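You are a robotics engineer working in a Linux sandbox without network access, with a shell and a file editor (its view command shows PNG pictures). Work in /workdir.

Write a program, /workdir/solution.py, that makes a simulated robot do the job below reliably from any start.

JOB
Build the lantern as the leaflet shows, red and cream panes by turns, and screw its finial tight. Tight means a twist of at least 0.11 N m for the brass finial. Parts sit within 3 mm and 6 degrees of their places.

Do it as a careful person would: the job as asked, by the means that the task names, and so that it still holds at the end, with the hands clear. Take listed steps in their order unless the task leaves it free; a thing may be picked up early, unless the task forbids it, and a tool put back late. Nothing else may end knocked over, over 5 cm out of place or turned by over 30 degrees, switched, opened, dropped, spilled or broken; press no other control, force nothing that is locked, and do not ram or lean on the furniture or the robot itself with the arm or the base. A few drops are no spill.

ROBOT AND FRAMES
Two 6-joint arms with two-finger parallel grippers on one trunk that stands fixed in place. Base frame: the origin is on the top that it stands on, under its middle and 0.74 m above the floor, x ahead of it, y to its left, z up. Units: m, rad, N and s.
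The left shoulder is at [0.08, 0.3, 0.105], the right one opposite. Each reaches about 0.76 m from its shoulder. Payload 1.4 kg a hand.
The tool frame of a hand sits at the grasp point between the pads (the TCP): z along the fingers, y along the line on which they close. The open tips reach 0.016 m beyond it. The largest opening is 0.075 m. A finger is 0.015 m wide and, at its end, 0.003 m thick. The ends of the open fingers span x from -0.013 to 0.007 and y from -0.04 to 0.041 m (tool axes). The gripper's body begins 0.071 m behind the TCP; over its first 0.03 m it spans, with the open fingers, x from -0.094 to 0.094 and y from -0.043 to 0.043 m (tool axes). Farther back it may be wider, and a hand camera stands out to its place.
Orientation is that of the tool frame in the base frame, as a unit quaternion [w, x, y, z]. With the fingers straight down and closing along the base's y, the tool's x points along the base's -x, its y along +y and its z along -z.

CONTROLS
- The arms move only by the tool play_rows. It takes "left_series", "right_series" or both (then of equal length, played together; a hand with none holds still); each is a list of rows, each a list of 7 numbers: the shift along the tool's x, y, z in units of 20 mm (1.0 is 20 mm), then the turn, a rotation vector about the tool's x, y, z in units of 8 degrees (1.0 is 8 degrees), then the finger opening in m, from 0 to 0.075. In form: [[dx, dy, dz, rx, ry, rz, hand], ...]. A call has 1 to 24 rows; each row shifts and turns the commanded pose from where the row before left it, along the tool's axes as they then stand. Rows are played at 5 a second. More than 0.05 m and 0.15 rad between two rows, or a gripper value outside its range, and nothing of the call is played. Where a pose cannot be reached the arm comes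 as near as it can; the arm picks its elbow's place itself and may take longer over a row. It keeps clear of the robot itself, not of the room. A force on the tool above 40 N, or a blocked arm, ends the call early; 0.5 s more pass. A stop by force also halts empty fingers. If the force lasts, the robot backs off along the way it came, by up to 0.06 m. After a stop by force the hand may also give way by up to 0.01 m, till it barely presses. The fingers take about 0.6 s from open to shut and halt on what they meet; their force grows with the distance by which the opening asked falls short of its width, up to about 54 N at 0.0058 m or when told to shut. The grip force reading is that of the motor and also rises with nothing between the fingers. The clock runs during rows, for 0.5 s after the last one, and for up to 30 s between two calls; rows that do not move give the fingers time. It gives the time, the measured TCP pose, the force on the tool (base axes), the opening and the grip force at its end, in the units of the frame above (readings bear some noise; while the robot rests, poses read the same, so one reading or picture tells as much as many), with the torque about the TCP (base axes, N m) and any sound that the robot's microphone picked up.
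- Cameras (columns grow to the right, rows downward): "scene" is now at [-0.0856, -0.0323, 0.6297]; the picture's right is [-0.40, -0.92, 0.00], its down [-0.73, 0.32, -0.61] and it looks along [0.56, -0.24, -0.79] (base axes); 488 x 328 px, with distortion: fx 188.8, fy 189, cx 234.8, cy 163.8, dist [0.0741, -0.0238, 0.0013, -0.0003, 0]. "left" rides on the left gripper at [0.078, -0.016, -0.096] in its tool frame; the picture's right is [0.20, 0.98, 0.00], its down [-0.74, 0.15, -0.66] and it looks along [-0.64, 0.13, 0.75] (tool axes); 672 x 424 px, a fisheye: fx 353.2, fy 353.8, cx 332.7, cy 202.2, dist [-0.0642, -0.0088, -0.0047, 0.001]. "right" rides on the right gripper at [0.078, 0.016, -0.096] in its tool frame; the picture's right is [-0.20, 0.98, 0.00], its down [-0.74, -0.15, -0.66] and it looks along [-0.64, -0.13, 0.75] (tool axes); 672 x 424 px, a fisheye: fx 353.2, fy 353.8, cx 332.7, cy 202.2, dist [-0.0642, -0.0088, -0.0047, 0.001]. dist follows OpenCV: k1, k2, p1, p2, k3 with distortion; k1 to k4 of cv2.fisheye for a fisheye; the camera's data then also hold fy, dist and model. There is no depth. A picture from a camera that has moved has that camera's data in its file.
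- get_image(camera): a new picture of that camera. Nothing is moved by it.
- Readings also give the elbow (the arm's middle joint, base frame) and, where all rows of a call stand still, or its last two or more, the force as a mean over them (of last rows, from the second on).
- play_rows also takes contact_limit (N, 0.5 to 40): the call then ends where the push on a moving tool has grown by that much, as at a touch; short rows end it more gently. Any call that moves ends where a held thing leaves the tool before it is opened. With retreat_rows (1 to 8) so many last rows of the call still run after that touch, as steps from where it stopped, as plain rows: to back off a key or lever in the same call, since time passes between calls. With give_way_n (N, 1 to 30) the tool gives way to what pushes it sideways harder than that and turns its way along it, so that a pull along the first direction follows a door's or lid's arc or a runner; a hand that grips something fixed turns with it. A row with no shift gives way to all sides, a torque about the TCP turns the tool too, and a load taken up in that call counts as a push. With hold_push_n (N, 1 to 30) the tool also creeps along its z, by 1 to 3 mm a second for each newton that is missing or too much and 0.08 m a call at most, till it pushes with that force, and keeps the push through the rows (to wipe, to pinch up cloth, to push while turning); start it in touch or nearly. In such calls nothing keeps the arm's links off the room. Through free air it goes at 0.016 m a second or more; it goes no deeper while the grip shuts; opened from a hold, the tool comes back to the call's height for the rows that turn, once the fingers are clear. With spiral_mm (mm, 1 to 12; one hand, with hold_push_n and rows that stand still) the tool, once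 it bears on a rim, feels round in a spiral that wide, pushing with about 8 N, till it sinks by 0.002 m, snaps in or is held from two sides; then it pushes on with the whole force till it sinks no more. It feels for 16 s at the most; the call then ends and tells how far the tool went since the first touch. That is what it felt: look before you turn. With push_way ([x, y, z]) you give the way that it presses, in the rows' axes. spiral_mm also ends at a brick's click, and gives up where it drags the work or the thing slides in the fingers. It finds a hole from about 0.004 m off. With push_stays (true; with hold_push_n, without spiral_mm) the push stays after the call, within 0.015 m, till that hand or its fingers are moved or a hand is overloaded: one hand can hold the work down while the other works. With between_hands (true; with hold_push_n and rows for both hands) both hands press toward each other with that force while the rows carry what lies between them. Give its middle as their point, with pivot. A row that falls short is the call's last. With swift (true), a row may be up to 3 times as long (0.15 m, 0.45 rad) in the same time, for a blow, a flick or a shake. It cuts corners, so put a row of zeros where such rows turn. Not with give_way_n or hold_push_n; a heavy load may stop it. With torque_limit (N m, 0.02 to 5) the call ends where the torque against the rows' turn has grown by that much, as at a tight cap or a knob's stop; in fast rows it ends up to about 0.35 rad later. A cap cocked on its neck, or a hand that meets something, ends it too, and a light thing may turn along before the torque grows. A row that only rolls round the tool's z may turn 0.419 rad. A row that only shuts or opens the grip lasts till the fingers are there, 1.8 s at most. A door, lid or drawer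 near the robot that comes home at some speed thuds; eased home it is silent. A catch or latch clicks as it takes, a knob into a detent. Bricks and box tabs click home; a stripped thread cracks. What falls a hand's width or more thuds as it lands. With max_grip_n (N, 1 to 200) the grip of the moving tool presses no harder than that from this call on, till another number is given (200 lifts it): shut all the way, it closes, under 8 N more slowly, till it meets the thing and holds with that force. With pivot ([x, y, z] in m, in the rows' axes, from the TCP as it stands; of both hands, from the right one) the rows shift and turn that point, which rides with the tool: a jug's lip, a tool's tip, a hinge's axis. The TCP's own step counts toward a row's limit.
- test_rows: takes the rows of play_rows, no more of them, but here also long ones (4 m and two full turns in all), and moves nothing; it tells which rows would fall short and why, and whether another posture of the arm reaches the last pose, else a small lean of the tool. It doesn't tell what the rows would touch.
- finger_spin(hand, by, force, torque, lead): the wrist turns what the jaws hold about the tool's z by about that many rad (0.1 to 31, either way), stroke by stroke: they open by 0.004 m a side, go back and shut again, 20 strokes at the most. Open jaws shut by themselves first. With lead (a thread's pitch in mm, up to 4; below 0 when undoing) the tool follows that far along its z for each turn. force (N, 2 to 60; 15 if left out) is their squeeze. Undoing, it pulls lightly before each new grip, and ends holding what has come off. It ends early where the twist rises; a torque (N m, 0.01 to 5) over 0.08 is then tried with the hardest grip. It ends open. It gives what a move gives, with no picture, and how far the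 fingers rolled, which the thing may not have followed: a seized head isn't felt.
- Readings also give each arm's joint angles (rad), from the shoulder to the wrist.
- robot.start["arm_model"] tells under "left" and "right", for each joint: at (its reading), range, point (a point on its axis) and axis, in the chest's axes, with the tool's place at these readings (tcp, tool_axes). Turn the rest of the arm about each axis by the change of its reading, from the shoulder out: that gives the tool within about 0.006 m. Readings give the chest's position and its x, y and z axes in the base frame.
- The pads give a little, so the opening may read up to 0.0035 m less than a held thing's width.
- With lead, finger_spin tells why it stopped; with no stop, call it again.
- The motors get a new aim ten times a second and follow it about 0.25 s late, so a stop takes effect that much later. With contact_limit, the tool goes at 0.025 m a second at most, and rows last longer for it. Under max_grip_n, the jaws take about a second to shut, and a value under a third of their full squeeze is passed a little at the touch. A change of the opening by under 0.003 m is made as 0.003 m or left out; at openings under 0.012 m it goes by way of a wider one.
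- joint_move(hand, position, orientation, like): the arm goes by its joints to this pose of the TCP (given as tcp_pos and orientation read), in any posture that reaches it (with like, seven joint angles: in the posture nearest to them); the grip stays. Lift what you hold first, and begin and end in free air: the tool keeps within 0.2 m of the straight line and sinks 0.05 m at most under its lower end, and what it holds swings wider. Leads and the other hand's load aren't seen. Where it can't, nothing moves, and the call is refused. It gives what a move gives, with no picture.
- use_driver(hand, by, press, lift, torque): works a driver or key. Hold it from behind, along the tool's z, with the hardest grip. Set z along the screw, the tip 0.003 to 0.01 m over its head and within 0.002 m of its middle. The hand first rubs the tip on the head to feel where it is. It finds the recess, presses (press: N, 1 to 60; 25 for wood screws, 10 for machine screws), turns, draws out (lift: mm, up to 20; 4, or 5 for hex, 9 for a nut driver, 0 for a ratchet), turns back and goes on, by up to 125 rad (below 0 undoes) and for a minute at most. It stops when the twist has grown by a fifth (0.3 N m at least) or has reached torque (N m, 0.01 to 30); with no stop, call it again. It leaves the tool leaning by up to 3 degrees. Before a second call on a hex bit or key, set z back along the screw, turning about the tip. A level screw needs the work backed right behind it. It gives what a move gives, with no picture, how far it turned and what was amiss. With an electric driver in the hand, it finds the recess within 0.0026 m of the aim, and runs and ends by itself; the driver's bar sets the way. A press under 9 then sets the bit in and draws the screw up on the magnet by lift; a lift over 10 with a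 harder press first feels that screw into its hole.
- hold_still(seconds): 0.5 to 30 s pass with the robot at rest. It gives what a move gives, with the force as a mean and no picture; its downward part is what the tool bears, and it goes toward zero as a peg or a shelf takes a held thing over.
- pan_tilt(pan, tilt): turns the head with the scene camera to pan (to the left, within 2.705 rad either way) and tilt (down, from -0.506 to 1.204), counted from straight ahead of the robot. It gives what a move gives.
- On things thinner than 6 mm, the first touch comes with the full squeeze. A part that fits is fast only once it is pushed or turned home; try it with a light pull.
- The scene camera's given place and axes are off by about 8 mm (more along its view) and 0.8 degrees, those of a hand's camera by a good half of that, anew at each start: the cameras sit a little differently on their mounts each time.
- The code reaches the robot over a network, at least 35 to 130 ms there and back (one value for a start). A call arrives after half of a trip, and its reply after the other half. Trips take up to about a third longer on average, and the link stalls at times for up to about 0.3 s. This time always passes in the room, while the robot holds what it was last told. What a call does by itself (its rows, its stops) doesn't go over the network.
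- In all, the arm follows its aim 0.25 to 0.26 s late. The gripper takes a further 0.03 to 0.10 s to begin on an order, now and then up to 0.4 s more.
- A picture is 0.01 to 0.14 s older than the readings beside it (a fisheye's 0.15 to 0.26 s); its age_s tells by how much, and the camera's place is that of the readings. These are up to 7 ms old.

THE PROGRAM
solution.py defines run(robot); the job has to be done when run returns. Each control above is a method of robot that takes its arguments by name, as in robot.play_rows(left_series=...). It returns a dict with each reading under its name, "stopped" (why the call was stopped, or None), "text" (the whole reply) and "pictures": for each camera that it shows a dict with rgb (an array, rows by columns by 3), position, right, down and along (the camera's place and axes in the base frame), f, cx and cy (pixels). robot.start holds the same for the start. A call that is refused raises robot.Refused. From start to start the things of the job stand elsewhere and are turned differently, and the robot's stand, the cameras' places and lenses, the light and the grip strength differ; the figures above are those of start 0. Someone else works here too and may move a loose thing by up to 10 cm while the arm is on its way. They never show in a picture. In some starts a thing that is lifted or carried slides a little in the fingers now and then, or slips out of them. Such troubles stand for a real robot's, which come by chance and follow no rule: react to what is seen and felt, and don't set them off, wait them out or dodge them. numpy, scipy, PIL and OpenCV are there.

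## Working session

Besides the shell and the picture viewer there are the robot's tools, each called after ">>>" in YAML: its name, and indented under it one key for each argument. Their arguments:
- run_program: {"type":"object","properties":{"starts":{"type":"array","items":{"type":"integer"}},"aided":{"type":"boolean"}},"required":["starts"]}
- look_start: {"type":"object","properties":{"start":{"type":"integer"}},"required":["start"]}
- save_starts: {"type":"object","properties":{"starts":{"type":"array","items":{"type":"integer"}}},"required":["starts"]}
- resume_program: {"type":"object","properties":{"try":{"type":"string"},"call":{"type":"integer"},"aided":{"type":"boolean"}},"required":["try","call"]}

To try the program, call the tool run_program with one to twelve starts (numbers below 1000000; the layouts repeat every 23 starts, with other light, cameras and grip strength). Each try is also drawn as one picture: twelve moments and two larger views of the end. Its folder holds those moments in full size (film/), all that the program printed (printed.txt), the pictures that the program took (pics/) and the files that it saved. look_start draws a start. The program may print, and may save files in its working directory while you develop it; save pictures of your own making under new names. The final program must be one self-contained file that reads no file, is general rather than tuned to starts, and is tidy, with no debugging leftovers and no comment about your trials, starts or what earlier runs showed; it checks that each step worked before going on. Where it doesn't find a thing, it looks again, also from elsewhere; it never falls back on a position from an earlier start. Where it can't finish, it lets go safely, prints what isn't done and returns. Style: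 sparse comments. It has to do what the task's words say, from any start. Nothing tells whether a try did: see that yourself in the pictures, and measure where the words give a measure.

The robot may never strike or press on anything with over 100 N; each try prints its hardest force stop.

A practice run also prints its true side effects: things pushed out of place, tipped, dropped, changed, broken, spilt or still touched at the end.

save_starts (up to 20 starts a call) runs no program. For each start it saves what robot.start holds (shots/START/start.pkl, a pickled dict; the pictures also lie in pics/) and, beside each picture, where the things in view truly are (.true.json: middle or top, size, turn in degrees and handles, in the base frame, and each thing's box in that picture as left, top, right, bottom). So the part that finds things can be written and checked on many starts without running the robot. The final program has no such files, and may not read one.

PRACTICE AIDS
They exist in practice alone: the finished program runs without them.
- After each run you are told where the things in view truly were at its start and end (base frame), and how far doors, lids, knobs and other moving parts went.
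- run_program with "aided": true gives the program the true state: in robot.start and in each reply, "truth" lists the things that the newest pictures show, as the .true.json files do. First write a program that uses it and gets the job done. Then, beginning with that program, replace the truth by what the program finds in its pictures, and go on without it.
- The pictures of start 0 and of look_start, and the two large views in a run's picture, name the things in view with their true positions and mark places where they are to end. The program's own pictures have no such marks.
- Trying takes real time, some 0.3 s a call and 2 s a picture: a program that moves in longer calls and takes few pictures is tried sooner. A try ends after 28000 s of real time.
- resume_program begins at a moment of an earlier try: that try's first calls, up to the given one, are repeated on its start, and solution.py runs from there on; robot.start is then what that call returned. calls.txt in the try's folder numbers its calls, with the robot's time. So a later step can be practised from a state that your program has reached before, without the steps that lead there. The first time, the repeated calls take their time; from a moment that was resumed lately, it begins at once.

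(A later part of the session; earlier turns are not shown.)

```bash
cd /workdir; ls; wc -l src/*; cat tools/build.sh; ls dev tools; ls runs | tail -8
```

```text
__pycache__
dev
pics
runs
shots
solution.py
src
src_040
src_041
src_043
src_047
start0
tools
view
   174 src/a_geom.py
   382 src/b_vision.py
   212 src/c_models.py
   264 src/d_arm.py
   344 src/e_find.py
   127 src/f_plan.py
   284 src/g_work.py
   161 src/h_hand.py
   473 src/i_build.py
   152 src/j_finial.py
    81 src/k_job.py
     7 src/z_run.py
  2661 total
#!/bin/bash
cd /workdir
if [ -z "$1" ]; then cat src/[a-z]_*.py > solution.py; else cat src/[a-y]_*.py dev/hooks.py "${@/#/dev/}" > solution.py; fi
python3 -m py_compile solution.py
dev:
drop.py
e1.py
e10.py
e2.py
e3.py
e4.py
e5.py
e6.py
e7.py
e8.py
e9.py
fin.py
hooks.py
lib0.py
lib1.py
p1.py
p10.py
p11.py
p12.py
p13.py
p14.py
p15.py
p16.py
p17.py
p18.py
p19.py
p2.py
p20.py
p3.py
p4.py
p5.py
p6.py
p7.py
p8.py
p9.py
trace.py

tools:
brief.py
build.sh
bundle.py
cam.py
core.py
crop.py
ed.py
ends.py
fake.py
feas.py
fitbase0.py
fits.py
held.py
kin.py
lf.py
logm.py
mont.py
off.py
panes.py
patt.py
patt2.py
pe.py
pm.py
pm2.py
reach.py
rec.py
rect.py
slant.py
slant2.py
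slides.py
st.py
stray1.py
stray2.py
surv.py
t1.py
t10.py
t11.py
t12.py
t13.py
t14.py
t15.py
t16.py
t17.py
t18.py
t19.py
t2.py
t20.py
t21.py
t22.py
t23.py
t24.py
t25.py
t26.py
t27.py
t28.py
t3.py
t30.py
t31.py
t32.py
t33.py
t34.py
t35.py
t36.py
t4.py
t5.py
t6.py
t7.py
t8.py
t9.py
topv.py
unused.py
wb.py
wb2.py
wb3.py
wb4.py
043_start2
044_start34
044_start38
047_start38
048_start46
048_start50
049_start46
049_start50
```

```bash
cd /workdir; cat src/h_*.py
```

```text
# ---------------------------------------------------------------- picking and placing

def spin(a):
    return flat(0, 0, a * DEG)


def hold(height, tilt, back=0.0, yaw=0.0):
    """A tool pose in a part's axes; angles in degrees."""
    return spin(yaw) @ pose((-back, 0, height), hand_axes(0, tilt * DEG))


def pane_hold(height, tilt):
    """Beyond a tilt of 15 degrees the camera no longer sees the pane's foot."""
    return hold(height, tilt, 0.016 - tilt * 0.0005, 90)


def tip_hold(height, tilt, reach):
    """A hold on a lying part, in which the fingertips come so far beyond its middle."""
    tips = 0.016 * abs(np.sin(tilt * DEG)) + 0.006 * abs(np.cos(tilt * DEG))
    return hold(height, tilt, np.sign(tilt) * (tips - reach))


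def tip_holds(model, heights, reaches):
    """Those at all angles in which the part stays clear of the palm."""
    tilts = (-130, -116, -103, -90, -76, -62, -50, -35, -20, 20, 35, 45, 56, 64, 76, 90, 103, 116, 124)
    holds = [(abs(t) / 30 - 150 * r + 15 * (heights[0] - h), tip_hold(h, t, r))
             for h, r, t in itertools.product(heights, reaches, tilts)]
    return [(cost, g) for cost, g in holds if moved_balls(model.balls, inv(g))[:, 2].min() > -0.048]


# How a part is gripped and seated. holds are (cost, tool pose) choices, turns the motions that leave the part the same,
# depth how far it goes into its seat, and play how far off it may land there, across the fingers and along them.
Grasp = collections.namedtuple("Grasp", "holds turns width opening force depth play spread weight", defaults=[0.0])

ROUND = [spin(a) for a in range(0, 360, 15)]
GRASPS = {
    "base": Grasp([(abs(t - 4) / 20, hold(0.0378, t)) for t in (-4, 4, 12)], ROUND,
                  0.0462, 0.062, 40, 0.012, None, ON_TABLE, 5.0),
    "candle": Grasp([(abs(t - 8) / 20, hold(0.04, t)) for t in (-8, 0, 8, 16, 24)], ROUND,
                    0.038, 0.06, 20, 0.009, (1.2 * MM, 1.2 * MM), ON_TABLE),
    "post": Grasp([(abs(t - 10) / 20 + 250 * (h - 0.133), hold(h, t)) for t in range(2, 27, 4) for h in (0.133, 0.143)],
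                  ROUND, 0.0126, 0.032, 45, 0.012, (1.6 * MM, 1.6 * MM), np.r_[3 * MM, 3 * MM, MM, DEG, DEG, DEG]),
    "pane": Grasp([(abs(t - 10) / 20 + 1.2 * (t > 15) + cost, pane_hold(h, t))
                   for t in range(0, 26, 5) for cost, h in ((0, 0.114), (0.5, 0.122), (1.5, 0.106))], ROUND[::12],
                  0.005, 0.032, 50, 0.013, (0.6 * MM, 1.1 * MM),
                  np.r_[3 * MM, 3 * MM, MM, 0.3 * DEG, 2 * DEG, 1.5 * DEG]),
    "roof": Grasp([(abs(t - 20) / 20, hold(0.056, t, 0, yaw)) for t in (14, 20, 26, 32) for yaw in (0, 15, 30, 45)],
                  ROUND[::4], 0.0296, 0.05, 50, 0.012, (1.5 * MM, 1.5 * MM), ON_TABLE, 2.0),
    "finial": Grasp([(abs(t - 52) / 20, hold(0.017, t, 0.008)) for t in (34, 40, 46, 52, 58, 64)], ROUND,
                    0.0248, 0.048, 30, 0.0035, (0.9 * MM, 0.9 * MM), ON_ITS_SIDE),
}

# Grasps that only serve to put a part down another way.
FALLEN = np.r_[3 * MM, 3 * MM, 0.7 * MM, 0.3 * DEG, 0.3 * DEG, 2 * DEG]
MAKESHIFTS = {name: [GRASPS[name]._replace(**change) for change in changes] for name, changes in {
    "candle": [dict(holds=tip_holds(CANDLE, [0.035], [0.008]), spread=ON_ITS_SIDE)],
    "post": [dict(holds=tip_holds(POST, [0.118, 0.09], [0.004, 0.01]), spread=FALLEN,
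                  turns=ROUND + [t @ upended(POST) for t in ROUND])],
    "pane": [dict(holds=[(10 * (0.11 - h), hold(h, t, 0.004, 90)) for t in (10, 20) for h in (0.106, 0.096, 0.086)]),
             dict(holds=[(cost + 5, g) for cost, g in tip_holds(RED, [0.12, 0.09, 0.05, 0.012], [0.0005, 0.007])],
                  width=PANE[1], opening=0.066, force=20, spread=FALLEN)],
    "finial": [dict(holds=[(0, hold(0.014, 90, 0.008) @ spin(roll)) for roll in (0, 180)])],
}.items()}


def squeezed(in_hand, flat_sided):
    """A part's pose in the tool's axes, once the pads have centred it."""
    side, z = in_hand[:3, np.abs(in_hand[1, :2]).argmax()], in_hand[:3, 2]
    t = turned(in_hand, swing(side, Y * np.sign(side[1])) if flat_sided else swing(z, z * [1, 0, 1]), np.zeros(3))
    return shifted(t, -Y * t[1, 3])


def between_pads(in_hand, wobble):
    """The covariance of a held part's pose; it slides and turns mostly in the pads' plane."""
    root = spread_at(np.eye(4), [1.5 * MM, 0.6 * MM, 1.5 * MM, wobble, DEG, wobble], in_hand)
    return root @ root.T


class Search:
    """Where a seat may lie from where it was seen, given the taps that missed it."""
    STEP = 0.2 * MM

    def __init__(self, play):
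        steps = np.arange(-30, 31) * self.STEP
        self.grid, self.play = np.stack(np.meshgrid(steps, steps, indexing="ij"), -1), np.array(play)
        far = ((self.grid / [0.7 * MM, 1.2 * MM]) ** 2).sum(-1)
        self.odds, self.taps = np.exp(-far / 2) + 0.05 * np.exp(-far / 12), 0

    def hits(self, at):
        return 0.85 * np.exp(-0.7 * (((self.grid - at) / self.play) ** 2).sum(-1) ** 2)

    def missed(self, at):
        self.odds *= 1 - self.hits(at)
        self.taps += 1

    def best(self):
        merit = cv2.filter2D(self.odds, -1, self.hits(0.0), borderType=cv2.BORDER_CONSTANT)
        return self.grid[np.unravel_index(merit.argmax(), merit.shape)]


def way_out(arm, tool):
    return [eased(arm, shifted(tool, Z * h)) for h in (0.012, 0.024, 0.036)]


def strain(room, tools):
    """How near tool poses come to the arm's limits and to other things; infinite where they fail."""
    solved = [room.arm.motors(t) for t in tools]
    spare = min(s for _, s in solved)
    if spare < 0.005:
        return np.inf
    clear = min(room.clearance(q) for q, _ in solved)
    if clear < 0.0015:
        return np.inf
    q = solved[0][0]
    return (max(0.0, 0.05 / spare - 0.5) + max(0.0, 0.008 / clear - 0.7) + 0.1 * abs(q[5])
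            + 2 * max(0.0, 62 * DEG - q[2]))


def easiest(options, strain_of):
    """Of (cost, option) pairs, the least sum of cost and strain, and its option."""
    best = (np.inf, None)
    for cost, option in sorted(options, key=lambda o: o[0]):
        if cost >= best[0]:
            break
        best = min(best, (cost + strain_of(option), option), key=lambda b: b[0])
    return best


class Reach:
    """How hard it is for the hand to hold a part with one grasp."""

    def __init__(self, arm, solids, grasp):
        self.arm, self.grasp = arm, grasp
        self.open, self.shut = (Room(arm, solids, None, opening) for opening in (grasp.opening, grasp.width))

    def effort(self, tool):
        """The strain of coming to the part with open fingers, and of lifting it out of its fit with shut ones."""
        near = strain(self.open, [tool, shifted(tool, Z * (self.grasp.depth + 0.005))])
        if np.isinf(near):
            return near
        return near + 0.5 * (strain(self.open, way_out(self.arm, tool)) + strain(self.shut, [tool]))

    def turn(self, t, g):
        """The least effort of a hold on the part at a pose, and the turn of the part that gives it."""
        return easiest([(0, s) for s in self.grasp.turns], lambda s: self.effort(t @ s @ g))

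    def holds_at(self, t):
        """The (cost, hold) choices that work at a pose."""
        holds = [(cost + self.turn(t, g)[0], g) for cost, g in self.grasp.holds]
        return [(cost, g) for cost, g in holds if cost < np.inf]

    def hold(self, start, target):
        """The easiest tool pose, in the part's axes, that takes it from one pose to another; or None."""
        def both_ends(g):
            cost = self.turn(start, g)[0]
            return cost if np.isinf(cost) else cost + self.turn(target, g)[0]

        g = easiest(self.grasp.holds, both_ends)[1]
        return g if g is None else self.turn(start, g)[1] @ g
```

```bash
cd /workdir; cat src/i_*.py
```

```text
NEARBY = np.r_[2 * MM, 2 * MM, 1.2 * MM, 0.3 * DEG, 0.3 * DEG, 0.6 * DEG]
SWAY = np.r_[2 * MM, 2 * MM, MM, 0.4 * DEG, 0.4 * DEG, 1.5 * DEG]
ORIGIN = np.zeros(3)


class Hand(Workplace):
    """Takes parts and seats them."""

    def __init__(self, robot):
        super().__init__(robot)
        self.grasp, self.planned_hold, self.unsure = None, None, False

    def reach(self, part, grasp=None):
        return Reach(self.arm, self.solids(part), grasp or GRASPS[part.name])

    def leaned(self, part):
        """A part's pose once it is gripped; a pane can lean in the rack, which brings a far one within reach."""
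        t = part.pose
        if part.host is not self.rack or radius_from("right", t[:3, 3]) < 0.38:
            return t
        return turned(t, -2.5 * DEG * t[:3, 1] * np.sign(t[1, 1]), apply(t, 0.006 * Z))

    def hold_for(self, part, target):
        return self.reach(part).hold(self.leaned(part), target)

    def best_hold(self, part, target):
        g = self.hold_for(part, target)
        if g is None:
            raise Trouble(f"the hand can't get at the {part.name}")
        return g

    def see(self, part, spread):
        """Looks at a part once more, or at the rack or the lantern that it sits in."""
        pic = self.arm.picture()
        if part.host in (self.base, self.rack):
            return self.see_host(part.host, pic)
        if spread is FALLEN:
            root = spread_at(pose(apply(part.pose, part.model.middle)), FALLEN, part.pose)
            spread = root @ root.T
        f = fit(pic, part.model, part.pose, spread, WIDE, self.covers(pic, part))
        if f.match < 0.3:
            raise Lost(part)
        part.leave(f.pose)

    def see_rack(self, pic):
        model = make_pane_rack([(p.model, p.place) for p in self.racked()])
        f = fit(pic, model, level(self.rack.pose), NEARBY, WIDE, self.covers(pic, *self.racked()))
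        if f.seen > 40 and f.match > 0.3:
            self.rack.leave(f.pose)

    def see_lantern(self, pic):
        f = fit(pic, self.lantern(), level(self.base.pose), NEARBY, WIDE, self.covers(pic, *self.built()))
        if f.seen > 40 and f.match < 0.32:
            raise Lost(self.base)
        if f.seen > 40:
            self.base.leave(f.pose)

    def see_roof(self, pic):
        f = fit(pic, ROOF, self.roof.pose, SWAY, WIDE, self.covers(pic, *self.built()))
        if f.seen < 40 or f.match < 0.32:
            raise Lost(self.roof)
        self.roof.leave(inv(self.base.pose) @ f.pose, self.base)

    def see_host(self, host, pic):
        if host is not None:
            {self.roof: self.see_roof, self.base: self.see_lantern, self.rack: self.see_rack}[host](pic)

    def see_held(self, pic, least=0.0):
        """Finds how the part lies in the fingers, and how far it has slid; less than least doesn't count."""
        part, pic = self.held, between_fingers(pic)
        t = pic.tool @ self.in_hand
        others = self.solids() + [s for p in self.parts if p.host is part for s in p.solids()]
        for twin in self.posts if part.name == "post" else ():
            if twin is not part:
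                blind_out(pic, moved_balls(POST.balls, twin.pose), 2)
        f = fit(pic, part.model, t, between_pads(self.in_hand, 0.03 * DEG), WIDE, others)
        f = fit(pic, part.model, t, between_pads(self.in_hand, 0.2 * DEG), (1.5, 1.5), others, f.pose)
        far = hunt(pic, part.model, t, pic.tool, SLID, others, 1000)
        f = far if far.match > f.match + 0.08 else f
        slid = length(gap(t, f.pose)[:3]) if f.seen > 20 and f.match > 0.3 else 0.0
        if slid > least:
            self.in_hand = inv(pic.tool) @ f.pose
        return slid

    def approach(self, part, g, grasp):
        """Brings the open fingers round a part."""
        arm, self.grasp = self.arm, grasp
        self.open_to(grasp.opening)
        self.travel(way_out(arm, part.pose @ g)[-1])
        self.see(part, grasp.spread)
        arm.sync()
        way_in = way_out(arm, part.pose @ g)[1::-1] + [shifted(part.pose @ g, Z * 0.001)]
        if not arm.follow([arm.motors(t)[0] for t in way_in], pace=0.25, rest=0):
            raise Lost(part)
        arm.steer(ORIGIN, (part.pose @ g)[:3, 3], [MM, 1.2 * MM, 1.5 * MM])

    def take(self, part, g, grasp):
        arm, self.planned_hold = self.arm, g
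        g = inv(part.pose) @ self.leaned(part) @ g
        self.approach(part, g, grasp)
        arm.play([], rest=2)
        self.see(part, grasp.spread)
        if grasp.spread is FALLEN:
            arm.lower(ORIGIN, (part.pose @ g)[2, 3] - 0.002)
        if abs(arm.grip(0, max_grip_n=grasp.force, rest=6) - grasp.width) > 0.003:
            arm.grip(grasp.opening)
            raise Lost(part)
        self.held, self.in_hand = part, squeezed(inv(arm.tool) @ part.pose, part.name == "pane")
        self.unsure = False
        self.lift(part.pose[:3, 2] if part.name == "post" and lean(part.pose) < 20 * DEG else Z)

    def lift(self, way):
        self.arm.load = self.grasp.weight
        self.arm.slide(shifted(self.arm.tool, way * (self.grasp.depth + 0.006)), step=0.004, pace=0.15)
        self.check_grip()
        if self.grasp.width != PANE[0]:
            self.see_held(self.arm.picture())

    def free_spots(self, part, poses_at):
        """(cost, pose) choices of free places on the table; poses_at gives the part's poses at a place and bearing."""
        room, options = Room(self.arm, self.solids(part)), []
        for radius, around in itertools.product(np.arange(0.2, 0.45, 0.035), np.arange(-80, 75, 8) * DEG):
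            p = shoulder("right") * [1, 1, 0] + radius * bearing(around)
            outwards = self.rack.pose[1, 3] - p[1]
            cost = 8 * length((p - self.arm.tool[:3, 3])[:2]) + 40 * max(0.0, outwards)
            for t in poses_at(p, around) if outwards < 0.11 else ():
                clear = room.gaps(moved_balls(part.model.balls, t), table=False).min()
                if clear > 0.012:
                    options.append((cost + 150 * max(0.0, 0.035 - clear), t))
        return options

    def upright_spots(self, part):
        yaws = range(0, 180, 30) if part.name == "pane" else [0]
        return self.free_spots(part, lambda p, around: [flat(*p[:2], around + a * DEG) for a in yaws])

    def square(self):
        """Stands a pane that has slid on the table between loose fingers, and grips it anew."""
        arm, g = self.arm, self.planned_hold
        empty, spots = Room(arm, self.solids(), None, 0.011), self.upright_spots(self.held)
        spots += [(cost, t @ spin(180)) for cost, t in spots]
        t = easiest(spots, lambda t: strain(empty, [t @ g, shifted(t @ g, Z * 0.03)]))[1]
        self.travel(shifted(found(t, "free place") @ g, Z * 0.03))
        arm.sync()
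        arm.slide(shifted(t @ g, Z * 0.018), step=0.004, pace=0.15, rest=0)
        arm.lower(ORIGIN, g[2, 3] - 0.004)
        self.check_grip()
        arm.relax()
        t, seen = level(arm.tool @ self.in_hand), False
        for _ in range(5):
            tool = t @ (g if seen else spin(0 if g[1, 2] > 0 else 180) @ pane_hold(g[2, 3], 8))
            arm.grip(0.011, rest=6)
            arm.slide(tool, step=0.003, pace=0.15, rest=0)
            arm.steer(ORIGIN, tool[:3, 3], [MM, 1.2 * MM, 1.5 * MM])
            arm.grip(0, max_grip_n=self.grasp.force, rest=8)
            self.in_hand = squeezed(inv(arm.tool) @ t, True)
            self.check_grip()
            pic, t = between_fingers(arm.picture()), arm.tool @ self.in_hand
            shift = foot_shift(pic, t)
            if seen and (shift is None or abs(shift) < 0.0015):
                break
            seen = shift is not None
            t = level(t @ pose(near_edge(pic, t) * (shift if seen else 0.012)))
            self.in_hand = squeezed(inv(arm.tool) @ t, True)
        self.unsure = False
        self.lift(Z)

    def let_go(self, t, host=None):
        arm, grasp = self.arm, self.grasp
        arm.load = 0.0
        arm.relax()
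        if grasp.width == PANE[0]:
            # A pane that still rocks would fall against the side of its slot.
            arm.grip(0.011, rest=40)
        else:
            arm.grip(grasp.width + 0.004, rest=6)
        arm.grip(grasp.opening - 0.004, rest=2)
        self.held.leave(t, host)
        self.held = None
        self.lift_hand()

    def lift_hand(self):
        self.arm.follow([self.arm.motors(t)[0] for t in way_out(self.arm, self.arm.tool)], pace=0.3)

    def set_down(self, t):
        """Puts what the hand holds on the table, or a post in its rack."""
        arm = self.arm
        if self.held.name == "post" and lean(t) < 1:
            return self.put(t, None)
        self.travel(shifted(t @ inv(self.in_hand), Z * 0.018))
        if self.look(None)[1] > 0.003:
            self.travel(shifted(t @ inv(self.in_hand), Z * 0.018))
        arm.sync()
        arm.slide(shifted(t @ inv(self.in_hand), Z * 0.004), step=0.004, pace=0.15, rest=0)
        arm.lower(self.in_hand[:3, 3], t[2, 3] - 0.006)
        self.check_grip()
        t = arm.tool @ self.in_hand
        if self.held.name == "pane" and lean(t) < 20 * DEG:
            # A pane topples unless it is let go within a degree or two of upright.
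            arm.settle(shifted(level(t), Z * (t[2, 3] + 0.001)) @ inv(self.in_hand), 0.15 * DEG)
        self.let_go(level(t) if lean(t) < 20 * DEG else t)

    def put_away(self):
        """Puts what the hand holds down, wherever its hold allows."""
        reach, g = self.reach(self.held, self.grasp), inv(self.in_hand)
        t = easiest(self.stations(self.held), lambda t: reach.turn(t, g)[0])[1]
        self.set_down(found(t, "free place") @ reach.turn(t, g)[1])

    def over(self, seat, host, height, aside=ORIGIN):
        """The tool pose that holds the part over the mouth of its seat."""
        return shifted(placed(seat, host) @ inv(self.in_hand), Z * (self.grasp.depth + height) + aside)

    def look(self, host):
        """Looks at the host and at the held part; gives how far that has slid, where one picture tells."""
        self.check_grip()
        pic = self.arm.picture()
        if self.held is not self.roof:
            self.see_host(host, pic)
        return pic, 0.0 if self.grasp.width == PANE[0] else self.see_held(pic, 1.5 * MM)

    def bring(self, seat, host):
        """Carries the part to just before its seat; gives the seat, turned as the hand likes it."""
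        part = self.held
        for _ in range(3):
            if part.name == "pane" and self.unsure:
                self.square()
            turn = self.reach(part, self.grasp).turn(placed(seat, host), inv(self.in_hand))[1]
            if turn is None:
                if host is not None:
                    self.put_away()
                raise Trouble(f"the {part.name} lies awry in the fingers")
            turned_seat, aside = seat @ turn, 0.008 * Z
            if host is self.base and (part.name == "pane" or part.name == "post" and len(self.racked()) < 6):
                aside = 0.032 * unit(host.pose[:3, :3] @ seat[:3, 3] * [1, 1, 0]) + 0.002 * Z
            self.travel(eased(self.arm, self.over(turned_seat, host, 0.005, aside)))
            pic, slid = self.look(host)
            self.unsure = part.name == "pane" and pane_has_slid(between_fingers(pic), pic.tool @ self.in_hand)
            if slid < 0.003 and not self.unsure:
                break
        return turned_seat

    def tap(self, seat, host, search):
        """Taps the part on its seat a few times, each at the likeliest place; true once it has sunk in."""
        arm, part, grasp = self.arm, self.held, self.grasp
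        across = unit(self.over(seat, host, 0)[:3, 1] * [1, 1, 0])
        axes = np.array([across, np.cross(Z, across)])

        def rim():
            return placed(seat, host)[:3, 3] + Z * grasp.depth

        def foot():
            return apply(arm.tool, self.in_hand[:3, 3]) - rim()

        def aim(aside):
            goal = rim() + aside + 0.0035 * arm.arc(rim())
            return arm.steer(self.in_hand[:3, 3], goal, np.r_[search.play / 2, 1.6 * MM])

        arm.sync()
        for count in range(5):
            aside = search.best() @ axes
            arm.slide(self.over(seat, host, 0.004 if count else 0.006, aside), pace=0.15, rest=0)
            if part is self.roof:
                arm.settle(self.over(seat, host, 0.0035, aside))
            if count == 0:
                aim(aside)
                arm.play([], rest=2)
                if self.look(host)[1] > 0.004:
                    return False
            self.check_grip()
            if not aim(aside) and length(foot()[:2] - aside[:2]) > 0.002:
                return False
            here = foot()
            if arm.lower(self.in_hand[:3, 3], rim()[2] - min(0.005, 0.6 * grasp.depth)) and length(foot()[:2]) < 0.007:
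                self.check_grip()
                if part is self.finial:
                    return True
                home = self.over(seat, host, -0.001 - grasp.depth, foot() * [1, 1, 0])
                arm.slide(home, step=0.002, pace=0.08, rest=0)
                arm.lower(self.in_hand[:3, 3], rim()[2] - grasp.depth - 0.003)
                if foot()[2] < -0.55 * grasp.depth:
                    return True
                arm.slide(self.over(seat, host, 0.002, foot() * [1, 1, 0]), step=0.002, pace=0.15, rest=0)
            elif foot()[2] > 0.0025 and part.name == "pane":
                return False
            search.missed(axes @ (here - arm.arc(rim()) * here[2]))
        return False

    def put(self, seat, host):
        """Brings what the hand holds into its seat on a host."""
        arm, part, grip = self.arm, self.held, None
        for _ in range(7):
            turned_seat = self.bring(seat, host)
            again = self.in_hand is grip
            if not again:
                grip, search = self.in_hand, Search(self.grasp.play)
            before, sunk, self.unsure = arm.tool, False, True
            try:
                sunk = self.tap(turned_seat, host, search)
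                self.unsure = again or search.taps < 5
            finally:
                if not sunk:
                    arm.slide(shifted(arm.tool, Z * 0.003), pace=0.15, rest=0)
                    arm.slide(before, pace=0.15, rest=0)
            if sunk:
                self.check_grip()
                self.let_go(turned_seat, host)
                return self.see_host(host, arm.picture())
        raise Trouble(f"the {part.name} doesn't go in")

    def stations(self, part):
        """(cost, pose) choices of where a part may be put down."""
        if part.name == "post":
            holes = [self.post_rack.pose @ t for t in POST_PLACES]
            spots = [(0, t) for t in holes if all(length(gap(t, p.pose)[:3]) > 0.012 for p in self.known(part))]
        else:
            spots = self.upright_spots(part)
        if part in (self.base, self.roof):
            return spots + [(0, level(part.pose))] * (part.pose[2, 3] < 0.01)
        return spots + [(cost + 3, t) for cost, t in self.free_spots(
            part, lambda p, around: [lying(part.model, p, around + a * DEG) for a in (-80, 80)])]

    def restand(self, part, target):
        """Puts a part down so that the hand can take it as it needs to, or at least so that it lies more handily."""
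        @functools.lru_cache(None)
        def onward(k):
            t = stations[k][1]
            cost = easiest(holds, lambda g: usual.turn(t, g)[0])[0]
            if lean(t) < 1 or cost < np.inf:
                return cost
            return 8 + reaches[-1].turn(t, tip_hold(2 * part.model.middle[2] - 0.012, 56, 0.0))[0]

        def strain_of(choice):
            reach, g, k = choice
            cost = reach.turn(stations[k][1], g)[0]
            return cost if np.isinf(cost) else cost + onward(k)

        usual, stations = self.reach(part), self.stations(part)
        holds = usual.holds_at(target)
        reaches = [self.reach(part, grasp) for grasp in MAKESHIFTS.get(part.name, ())]
        picks = [(cost, reach, g) for reach in reaches for cost, g in reach.holds_at(self.leaned(part))]
        picks.sort(key=lambda p: p[0])
        choice = holds and easiest([(cost + more, (reach, g, k)) for cost, reach, g in picks[:10]
                                    for k, (more, _) in enumerate(stations)], strain_of)[1]
        if not choice:
            raise Trouble(f"the hand can't get at the {part.name}")
        reach, g, k = choice
        part.leave(part.place @ reach.turn(self.leaned(part), g)[1], part.host)
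        self.take(part, g, reach.grasp)
        self.set_down(stations[k][1] @ reach.turn(stations[k][1], g)[1])

    def fetch(self, part, target):
        """Takes a part so that it can be brought to a target."""
        for _ in range(2):
            if self.hold_for(part, target) is None:
                self.restand(part, target)
        self.take(part, self.best_hold(part, target), GRASPS[part.name])


class Builder(Hand):
    def handy_place(self):
        """A free place for the base at which the hand reaches all its seats with ease."""
        now, options = level(self.base.pose), []
        room = Room(self.arm, self.solids(self.base, self.candle))
        for radius, around in itertools.product(np.arange(0.23, 0.305, 0.01), np.arange(-40, 50, 2) * DEG):
            t = same_turn(flat(*(shoulder("right") + radius * bearing(around))[:2], around), now)
            clear = room.gaps(moved_balls(BASE.balls, t), table=False).min()
            options.append((abs(radius - 0.27) + 0.1 * length(gap(now, t)[:3]) + 3 * max(0.0, 0.03 - clear)
                            + max(0.0, 0.22 - length(gap(t, self.roof.pose)[:2])), t))
        return min(options, key=lambda o: o[0])[1]

    def draw_base_near(self):
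        target = self.handy_place()
        d = gap(level(self.base.pose), target)
        if self.held is None and (length(d[:3]) > 0.015 or abs(d[5]) > 6 * DEG):
            self.fetch(self.base, target)
        if self.held is self.base:
            self.set_down(target)
            self.see(self.base, ON_TABLE)

    def install(self, part, seat):
        target = self.base.pose @ seat
        if part is self.roof and self.held is None:
            g = self.best_hold(part, target)
            self.open_to(OPEN)
            self.travel(shifted(target @ self.reach(part).turn(target, g)[1] @ g, Z * 0.016))
            self.see_lantern(self.arm.picture())
        if self.held is None:
            self.fetch(part, target)
        self.put(seat, self.base)

    def next_of(self, parts, seat):
        """One that can be taken as it stands comes first, since that leaves more room round one that has fallen."""
        loose = [p for p in parts if p.host is not self.base]
        if self.held in loose:
            return self.held
        if self.held is not None:
            self.put_away()
        handy = (p for p in loose if self.hold_for(p, self.base.pose @ seat) is not None)
        return next(handy, max(loose, key=lambda p: lean(p.pose) > 20 * DEG))

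    def fill(self, parts, seats):
        """Puts those of some like parts that are still loose into the seats that are still empty, far ones first."""
        for seat in sorted(seats, key=lambda t: -radius_from("right", (self.base.pose @ t)[:3, 3])):
            if not any(p.host is self.base and length(gap(p.place, seat)[:3]) < 0.01 for p in parts):
                self.install(self.next_of(parts, seat), seat)

    def check_posts(self, pics):
        """Posts that have been knocked count as loose again; true if all still stand."""
        for post in self.posts:
            t = knocked(pics, post.pose, self.solids(post)) if post.host is self.base else None
            if t is not None:
                match, fitted = refine(pics, POST, t, self.solids(post))
                post.leave(fitted if match > 0.45 else t)
                post.astray = match <= 0.45
        return all(post.host is self.base for post in self.posts)

    def slants(self):
        """How far each pane leans in its slot, as seen from above the others."""
        angles, votes, pics = np.arange(-5, 5.1, 0.25) * DEG, {pane: [] for pane in self.panes}, []
        self.open_to(GRASPS["pane"].opening)
        above = [way_out(self.arm, pane.pose @ self.best_hold(pane, pane.pose))[-1] for pane in self.panes]
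        for tool in sorted(above, key=lambda t: self.arm.motors(t)[0][5]):
            self.travel(tool)
            pic = self.arm.picture()
            self.see_lantern(pic)
            pics.append(pic)
            for pane in self.panes:
                poses = [pane.pose @ pose(r=rot(Y * a)) for a in angles]
                scores = sweep(pic, pane.model, poses, 1.5, self.solids(pane), tag=SILK)
                if scores.max() > 0.55 and length((tool - pane.pose)[:2, 3]) > 0.03:
                    votes[pane].append(angles[scores.argmax()])
        if not self.check_posts(pics):
            raise Trouble("a post has been knocked")
        for pane in self.panes:
            if not votes[pane]:
                raise Lost(pane)
        return [np.median(votes[pane]) for pane in self.panes]

    def straighten_panes(self):
        for _ in range(8):
            leaning = [pane for pane, slant in zip(self.panes, self.slants()) if abs(slant) > 1.4 * DEG]
            if not leaning:
                return
            for pane in leaning:
                self.approach(pane, self.best_hold(pane, pane.pose), GRASPS["pane"])
                self.arm.grip(0, max_grip_n=10, rest=8)
                self.held = pane
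                self.let_go(pane.place, self.base)

    def check_roof(self):
        self.see_roof(self.arm.picture())
        if self.roof.place[2, 3] > ROOF_Z + 0.0028 or lean(self.roof.place) > 1.6 * DEG:
            self.roof.leave(self.roof.pose)
            raise Trouble("the roof doesn't sit flat")

    def build_frame(self):
        if self.roof.host is None and self.held is None and self.roof.pose[2, 3] > 0.1:
            self.fetch(self.roof, self.roof.pose)
            self.put_away()
        if self.held is not None and self.grasp is not GRASPS[self.held.name]:
            self.put_away()
        self.fill([self.candle], [pose(Z * FLOOR)])
        if not any(p.host is self.base for p in self.posts) and self.held in (None, self.base):
            self.draw_base_near()
        self.fill(self.posts, [socket_place(k) for k in range(6)])
        for model, first in ((RED, 0), (CREAM, 1)):
            self.fill([p for p in self.panes if p.model is model], [slot_place(k) for k in range(first, 6, 2)])
        if self.roof.host is None:
            if self.held is None:
                self.straighten_panes()
            self.fill([self.roof], [pose(Z * ROOF_Z)])
            self.check_roof()
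```

```bash
cd /workdir; cat src/j_*.py src/k_*.py src/z_*.py; cat tools/st.py tools/feas.py
```

```text
# ---------------------------------------------------------------- the finial

EAVE = BASE_R * np.cos(30 * DEG)
UNKNOWN_ARM = np.r_[[18 * MM] * 3, [4 * DEG] * 3]
PINCHES = [spin(side) @ pose((EAVE + 0.008, 0, 0.015), hand_axes(np.pi, 90 * DEG)) @ spin(roll)
           for side in range(30, 360, 60) for roll in (-90, 90)]
WAY_TO_PINCH = ((0.11, 0.02), (0.08, 0.02), (0.03, 0.0))
TURNING = hold(0.02, 44, 0.005)
THREAD, TIGHT = 0.0065, 0.21


def backed(tool, back, aside=0.0):
    return tool @ pose((aside, 0, -back))


class Fitter(Builder):
    def __init__(self, robot):
        super().__init__(robot)
        self.steadied = self.tight = False
        self.pinches_tried = itertools.count()

    @contextlib.contextmanager
    def left_hand(self):
        self.arm, self.other = self.other, self.arm
        try:
            yield self.arm
        finally:
            self.arm, self.other = self.other, self.arm

    def steady_roof(self):
        """The frame sways, so the left hand holds the roof by its eave while the finial is turned."""
        self.open_to(OPEN)
        self.travel(reaching("right", 0.25, bearing_from("right", self.base.pose[:3, 3]) / DEG - 55, 0.2, 0, 15))
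        with self.left_hand() as arm:
            pinch = self.choose_pinch()
            self.learn_left_arm(pinch)
            self.open_to(0.024)
            arm.sync()
            for back in (0.02, 0.0, -0.003):
                arm.slide(backed(pinch, back), step=0.004, pace=0.15, rest=0)
                arm.settle(backed(pinch, back))
                arm.play([], rest=2)
                f = fit(arm.picture(), self.lantern(), self.base.pose, NEARBY, WIDE)
                arm.origin = self.base.pose @ inv(f.pose) @ arm.origin
                if back > 0:
                    continue
                self.steadied = 0.002 < arm.grip(0, max_grip_n=50, rest=6) < 0.008
                if self.steadied:
                    return
                arm.grip(0.024)
        raise Trouble("the left hand gets no hold of the roof")

    def choose_pinch(self):
        """The hold on the eave that leaves the left hand the most room; another one after each failure."""
        room = Room(self.arm, self.solids(*self.built()), None, OPEN)

        def space(pinch):
            solved = [self.arm.motors(backed(pinch, *step)) for step in ((0, 0), *WAY_TO_PINCH)]
            return min(min(0.2 * spare, room.clearance(q)) for q, spare in solved)

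        pinches = sorted((self.roof.pose @ g for g in PINCHES), key=space, reverse=True)
        pinches = [t for t in pinches if space(t) > 0.008]
        if not pinches:
            raise Trouble("the left hand can't get at the roof")
        return pinches[next(self.pinches_tried) % len(pinches)]

    def learn_left_arm(self, pinch):
        """Learns the left arm's errors from how the lantern looks on the way to it."""
        arm = self.arm
        arm.grip(OPEN)
        pics, seen = [arm.picture(18)], []
        for back, aside in WAY_TO_PINCH:
            self.travel(backed(pinch, back, aside))
            pic = arm.picture(10)
            f = hunt(pic, self.lantern(), self.base.pose, pic.pose, UNKNOWN_ARM / (3 if seen else 1))
            if f.seen < 120 or f.match < 0.36:
                raise Lost(self.base)
            pics, seen = pics + [pic], seen + [(pic, f)]
            place, = calibrate(arm, [seen], camera_on_hand("left", pics))
            arm.origin = level(self.base.pose) @ inv(place) @ arm.origin

    def withdraw_left(self):
        with self.left_hand() as arm:
            if self.steadied:
                arm.relax()
                arm.grip(0.009, rest=6)
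                arm.grip(0.022, rest=2)
                self.steadied = False
            if arm.tool[2, 2] > -0.5:
                arm.slide(backed(arm.tool, 0.05), step=0.005, pace=0.2, rest=0)
                self.travel(reaching("left", 0.24, 10, 0.225, 0, 19))

    def see_finial(self):
        """How far the finial stands above the hub."""
        pic = self.arm.picture()
        self.see_roof(pic)
        f = fit(pic, FINIAL, self.finial.pose, np.r_[0.5 * MM, 0.5 * MM, 2 * MM, [0.3 * DEG] * 3], WIDE)
        if f.match > 0.35:
            self.finial.leave(pose(Z * max(HUB_TOP, (inv(self.roof.pose) @ f.pose)[2, 3])), self.roof)
        return self.finial.place[2, 3] - HUB_TOP

    def round_finial(self, yaw):
        p = apply(self.base.pose, Z * (ROOF_Z + 0.001 + self.finial.place[2, 3]))
        return flat(p[0], p[1], bearing_from("right", p) + yaw * DEG, p[2]) @ TURNING

    def swing_to(self, yaw, **options):
        now = wrap(heading(self.arm.tool[:3, 2]) - heading(self.round_finial(0)[:3, 2])) / DEG
        yaws = np.linspace(now, yaw, 2 + int(abs(yaw - now) / 4.5))[1:]
        return self.arm.follow([self.arm.motors(self.round_finial(y))[0] for y in yaws], rest=0, **options)

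    def stroke(self, start, end, pace):
        """Turns the finial by one swing of the wrist; true where the twist stops it."""
        arm = self.arm
        self.swing_to(start)
        arm.steer(ORIGIN, self.round_finial(start)[:3, 3], [MM, 1.5 * MM, 1.5 * MM])
        held = abs(arm.grip(0, max_grip_n=28, rest=5) - 2 * FINIAL_R) < 0.004
        halted = held and not self.swing_to(end, pace=pace, torque_limit=TIGHT)
        stopped = halted and "torque" in (arm.reply["stopped"] or "")
        arm.relax()
        arm.grip(0.042, rest=3)
        if not held:
            raise Lost(self.finial)
        return stopped

    def screw_finial(self):
        self.open_to(0.042)
        self.travel(self.round_finial(30))
        stops = 0
        for n in range(48):
            if stops or n % 4 == 0:
                self.arm.sync()
                left = self.see_finial()
            if stops and left > 0.001:
                self.stroke(-40, 52, 0.5)
                stops = 0
            stops = stops + 1 if self.stroke(54, -42, 1.0 if left > 0.0018 else 0.5) else 0
            if stops == 2:
                self.tight = True
                return self.lift_hand()
        raise Trouble("the finial doesn't come tight")

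    def fit_finial(self):
        seat = pose(Z * (HUB_TOP + THREAD))
        if not self.steadied:
            self.steady_roof()
        if self.finial.host is None:
            if self.held is None:
                self.fetch(self.finial, self.roof.pose @ seat)
            self.put(seat, self.roof)
        self.screw_finial()


# ---------------------------------------------------------------- the whole job

class Job(Fitter):
    def __init__(self, robot):
        super().__init__(robot)
        self.mishaps = (Trouble, robot.Refused, ValueError)
        self.surveyed = False

    def regain(self):
        """After a mishap, lifts the hand and looks where the loose parts are now."""
        self.arm.sync()
        with contextlib.suppress(Lost):
            self.check_grip()
        self.lift_hand()
        if not self.steadied:
            self.withdraw_left()
        if not self.surveyed:
            return
        if self.held is None:
            self.open_to(OPEN)
        table = TableMap(self.look_round())
        self.check_grip()
        if self.held is not self.base:
            self.locate(self.base, table)
            if self.roof.host is None:
                self.check_posts(table.pics)
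        for part in self.parts:
            movable = part in (self.roof, self.candle, self.finial) and part.host is None
            if part is not self.held and (movable or part.astray):
                self.locate(part, table)

    def work(self):
        """Takes the job up wherever it stands."""
        if not self.surveyed:
            self.survey()
            self.surveyed = True
        self.build_frame()
        self.fit_finial()

    def persevere(self, patience=6):
        """Works on through setbacks, until so many have come in a row with nothing gained."""
        most, setbacks = -1, 0
        while setbacks < patience:
            try:
                if setbacks:
                    self.regain()
                else:
                    self.rise()
                return self.work()
            except self.mishaps as mishap:
                print(f"Setback: {mishap}.")
                setbacks = 1 if len(self.built()) > most else setbacks + 1
                most = max(most, len(self.built()))

    def stand_down(self):
        """Puts down what is still held, and takes both hands away."""
        with contextlib.suppress(*self.mishaps):
            self.check_grip()
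            if self.held is not None:
                self.put_away()
        with contextlib.suppress(*self.mishaps):
            if self.held is not None:
                self.arm.lower(ORIGIN, 0.02)
                self.let_go(self.arm.tool @ self.in_hand)
        with contextlib.suppress(*self.mishaps):
            self.withdraw_left()
        with contextlib.suppress(*self.mishaps):
            if self.surveyed:
                aside = bearing_from("right", self.base.pose[:3, 3]) / DEG - 60
                self.travel(reaching("right", 0.22, aside, 0.22, 0, 19))

    def report(self):
        loose = collections.Counter(p.name for p in self.parts if p.host in (None, self.rack) and p is not self.base)
        if self.tight:
            print("The lantern is built and its finial is tight.")
        elif self.surveyed:
            print("Not done:", *(f"{count} x {name} not fitted," for name, count in loose.items()), "finial not tight.")
        else:
            print("Not done: the parts were not all found, so nothing is built.")


def run(robot):
    job = Job(robot)
    job.persevere()
    job.stand_down()
    job.report()
from core import *
class FakeRobot:
    Refused=KeyError
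    start={s+k:v for s in('left','right') for k,v in {'_joint angles':[0,.4,0,1.3,1.3,1.5,0],'_contact_force':[0]*3,'_torque':[0]*3,'_gripper_width':.075}.items()}
def state(fn):
    d=pickle.load(open(fn,'rb')); w=Job(FakeRobot()); w.__dict__.update(d.get('extra',{}))
    w.fixed,w.in_hand=d['fixed'],d['in_hand']
    w.other.q=w.other.motors(reaching('left',.24,40,.225,0,19))[0]
    for a,v in zip((w.other,w.arm),d['arms']): a.__dict__.update(v)
    w.parts=[Part(n,globals()[m],t) for n,m,t,h in d['parts']]
    for p,(n,m,t,h) in zip(w.parts,d['parts']): p.host=None if h is None else w.rack if h=='rack' else w.parts[h]
    if 'racks' in d: w.rack.place,w.post_rack.place=d['racks']
    one=lambda n:[p for p in w.parts if p.name==n]
    w.base,w.roof,w.candle,w.finial=(one(n)[0] for n in('base','roof','candle','finial')); w.posts,w.panes=one('post'),one('pane')
    w.held=None if d['held'] is None else w.parts[d['held']]; return w
def why(room,q):
    t,p,_=chain(room.arm.side,room.arm.links(q)); hand=moved_balls(room.balls,room.stand@t); p=apply(room.stand,p)
    b=np.vstack([hand,strung(p[1],p[2],8,.034)[2:],strung(p[2],p[3],8,.036),strung(p[3],p[4],3,.04)])
    d=np.maximum.reduceat(room.planes[:,:3]@b[:,:3].T-room.planes[:,3:],room.firsts)-b[:,3]; i,j=np.unravel_index(d.argmin(),d.shape)
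    return 'solid %d ball %d/%d %s at %s d %.4f own %.4f'%(i,j,len(hand),room.balls[j] if j<len(hand) else '',b[j],d.min(),min(beside(hand,p[1],p[2]),beside(hand,p[0]*[1,1,0],p[0]+.02*Z))-.046)
from st import *
import time
# feas.py state name count
w=state(sys.argv[1]); name=sys.argv[2]; rng=np.random.default_rng(1)
part=[p for p in w.parts if p.name==name and p.host is not w.base][0]; home=part.pose; host=part.host
free=lambda f:[f(k) for k in range(6) if not any(p.host is w.base and length(gap(p.place,f(k))[:3])<.01 for p in w.parts)][0] if f is slot_place or name=='post' else None
target=w.base.pose@{'post':free(socket_place),'pane':free(slot_place),'candle':pose(Z*FLOOR),'finial':pose(Z*(ROOF_Z+HUB_TOP+THREAD))}[name]
w.arm.q=w.arm.motors(reaching('right',.25,10,.205,0,15))[0]
log=[]
def take(p,g,grasp):
    w.held=p; w.in_hand=inv(g); w.grasp=grasp; log.append('[h%.0f t%+.0f w%.0f]'%(g[2,3]*1e3,np.arctan2(-g[2,0],-g[2,2])/DEG,grasp.width*1e3))
def set_down(t):
    w.held.leave(t); w.held=None; log.append('%s(%.0f,%.0f)'%('up' if lean(t)<1 else 'lie',*(t[:2,3]*1e3)))
w.take,w.set_down=take,set_down; ok=0; N=int(sys.argv[3])
for n in range(N):
    room=Room(w.arm,w.solids(part))
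    while True:
        p=home[:3,3]+np.r_[rng.normal(0,.06,2),0]; t=lying(part.model,p,rng.uniform(0,6.3))
        for dz in (0,.014,.015):
            c=room.gaps(moved_balls(part.model.balls,shifted(t,Z*dz)),table=False).min()
            if c>-.0001: break
        if c>-.0001: t=shifted(t,Z*dz); break
    part.leave(t); w.held=None; log.clear(); t0=time.time()
    try: w.fetch(part,target); ok+=1; r='ok'
    except Trouble as e: r='FAIL'
    m=apply(t,part.model.middle); print(r,(m*1e3).round(),'dir %4.0f'%(wrap(heading(t[:3,2])-bearing_from('right',m))/DEG),'clear %.0f'%(c*1e3),*log,'%.0fs'%(time.time()-t0),flush=True)
print(ok,N)
```

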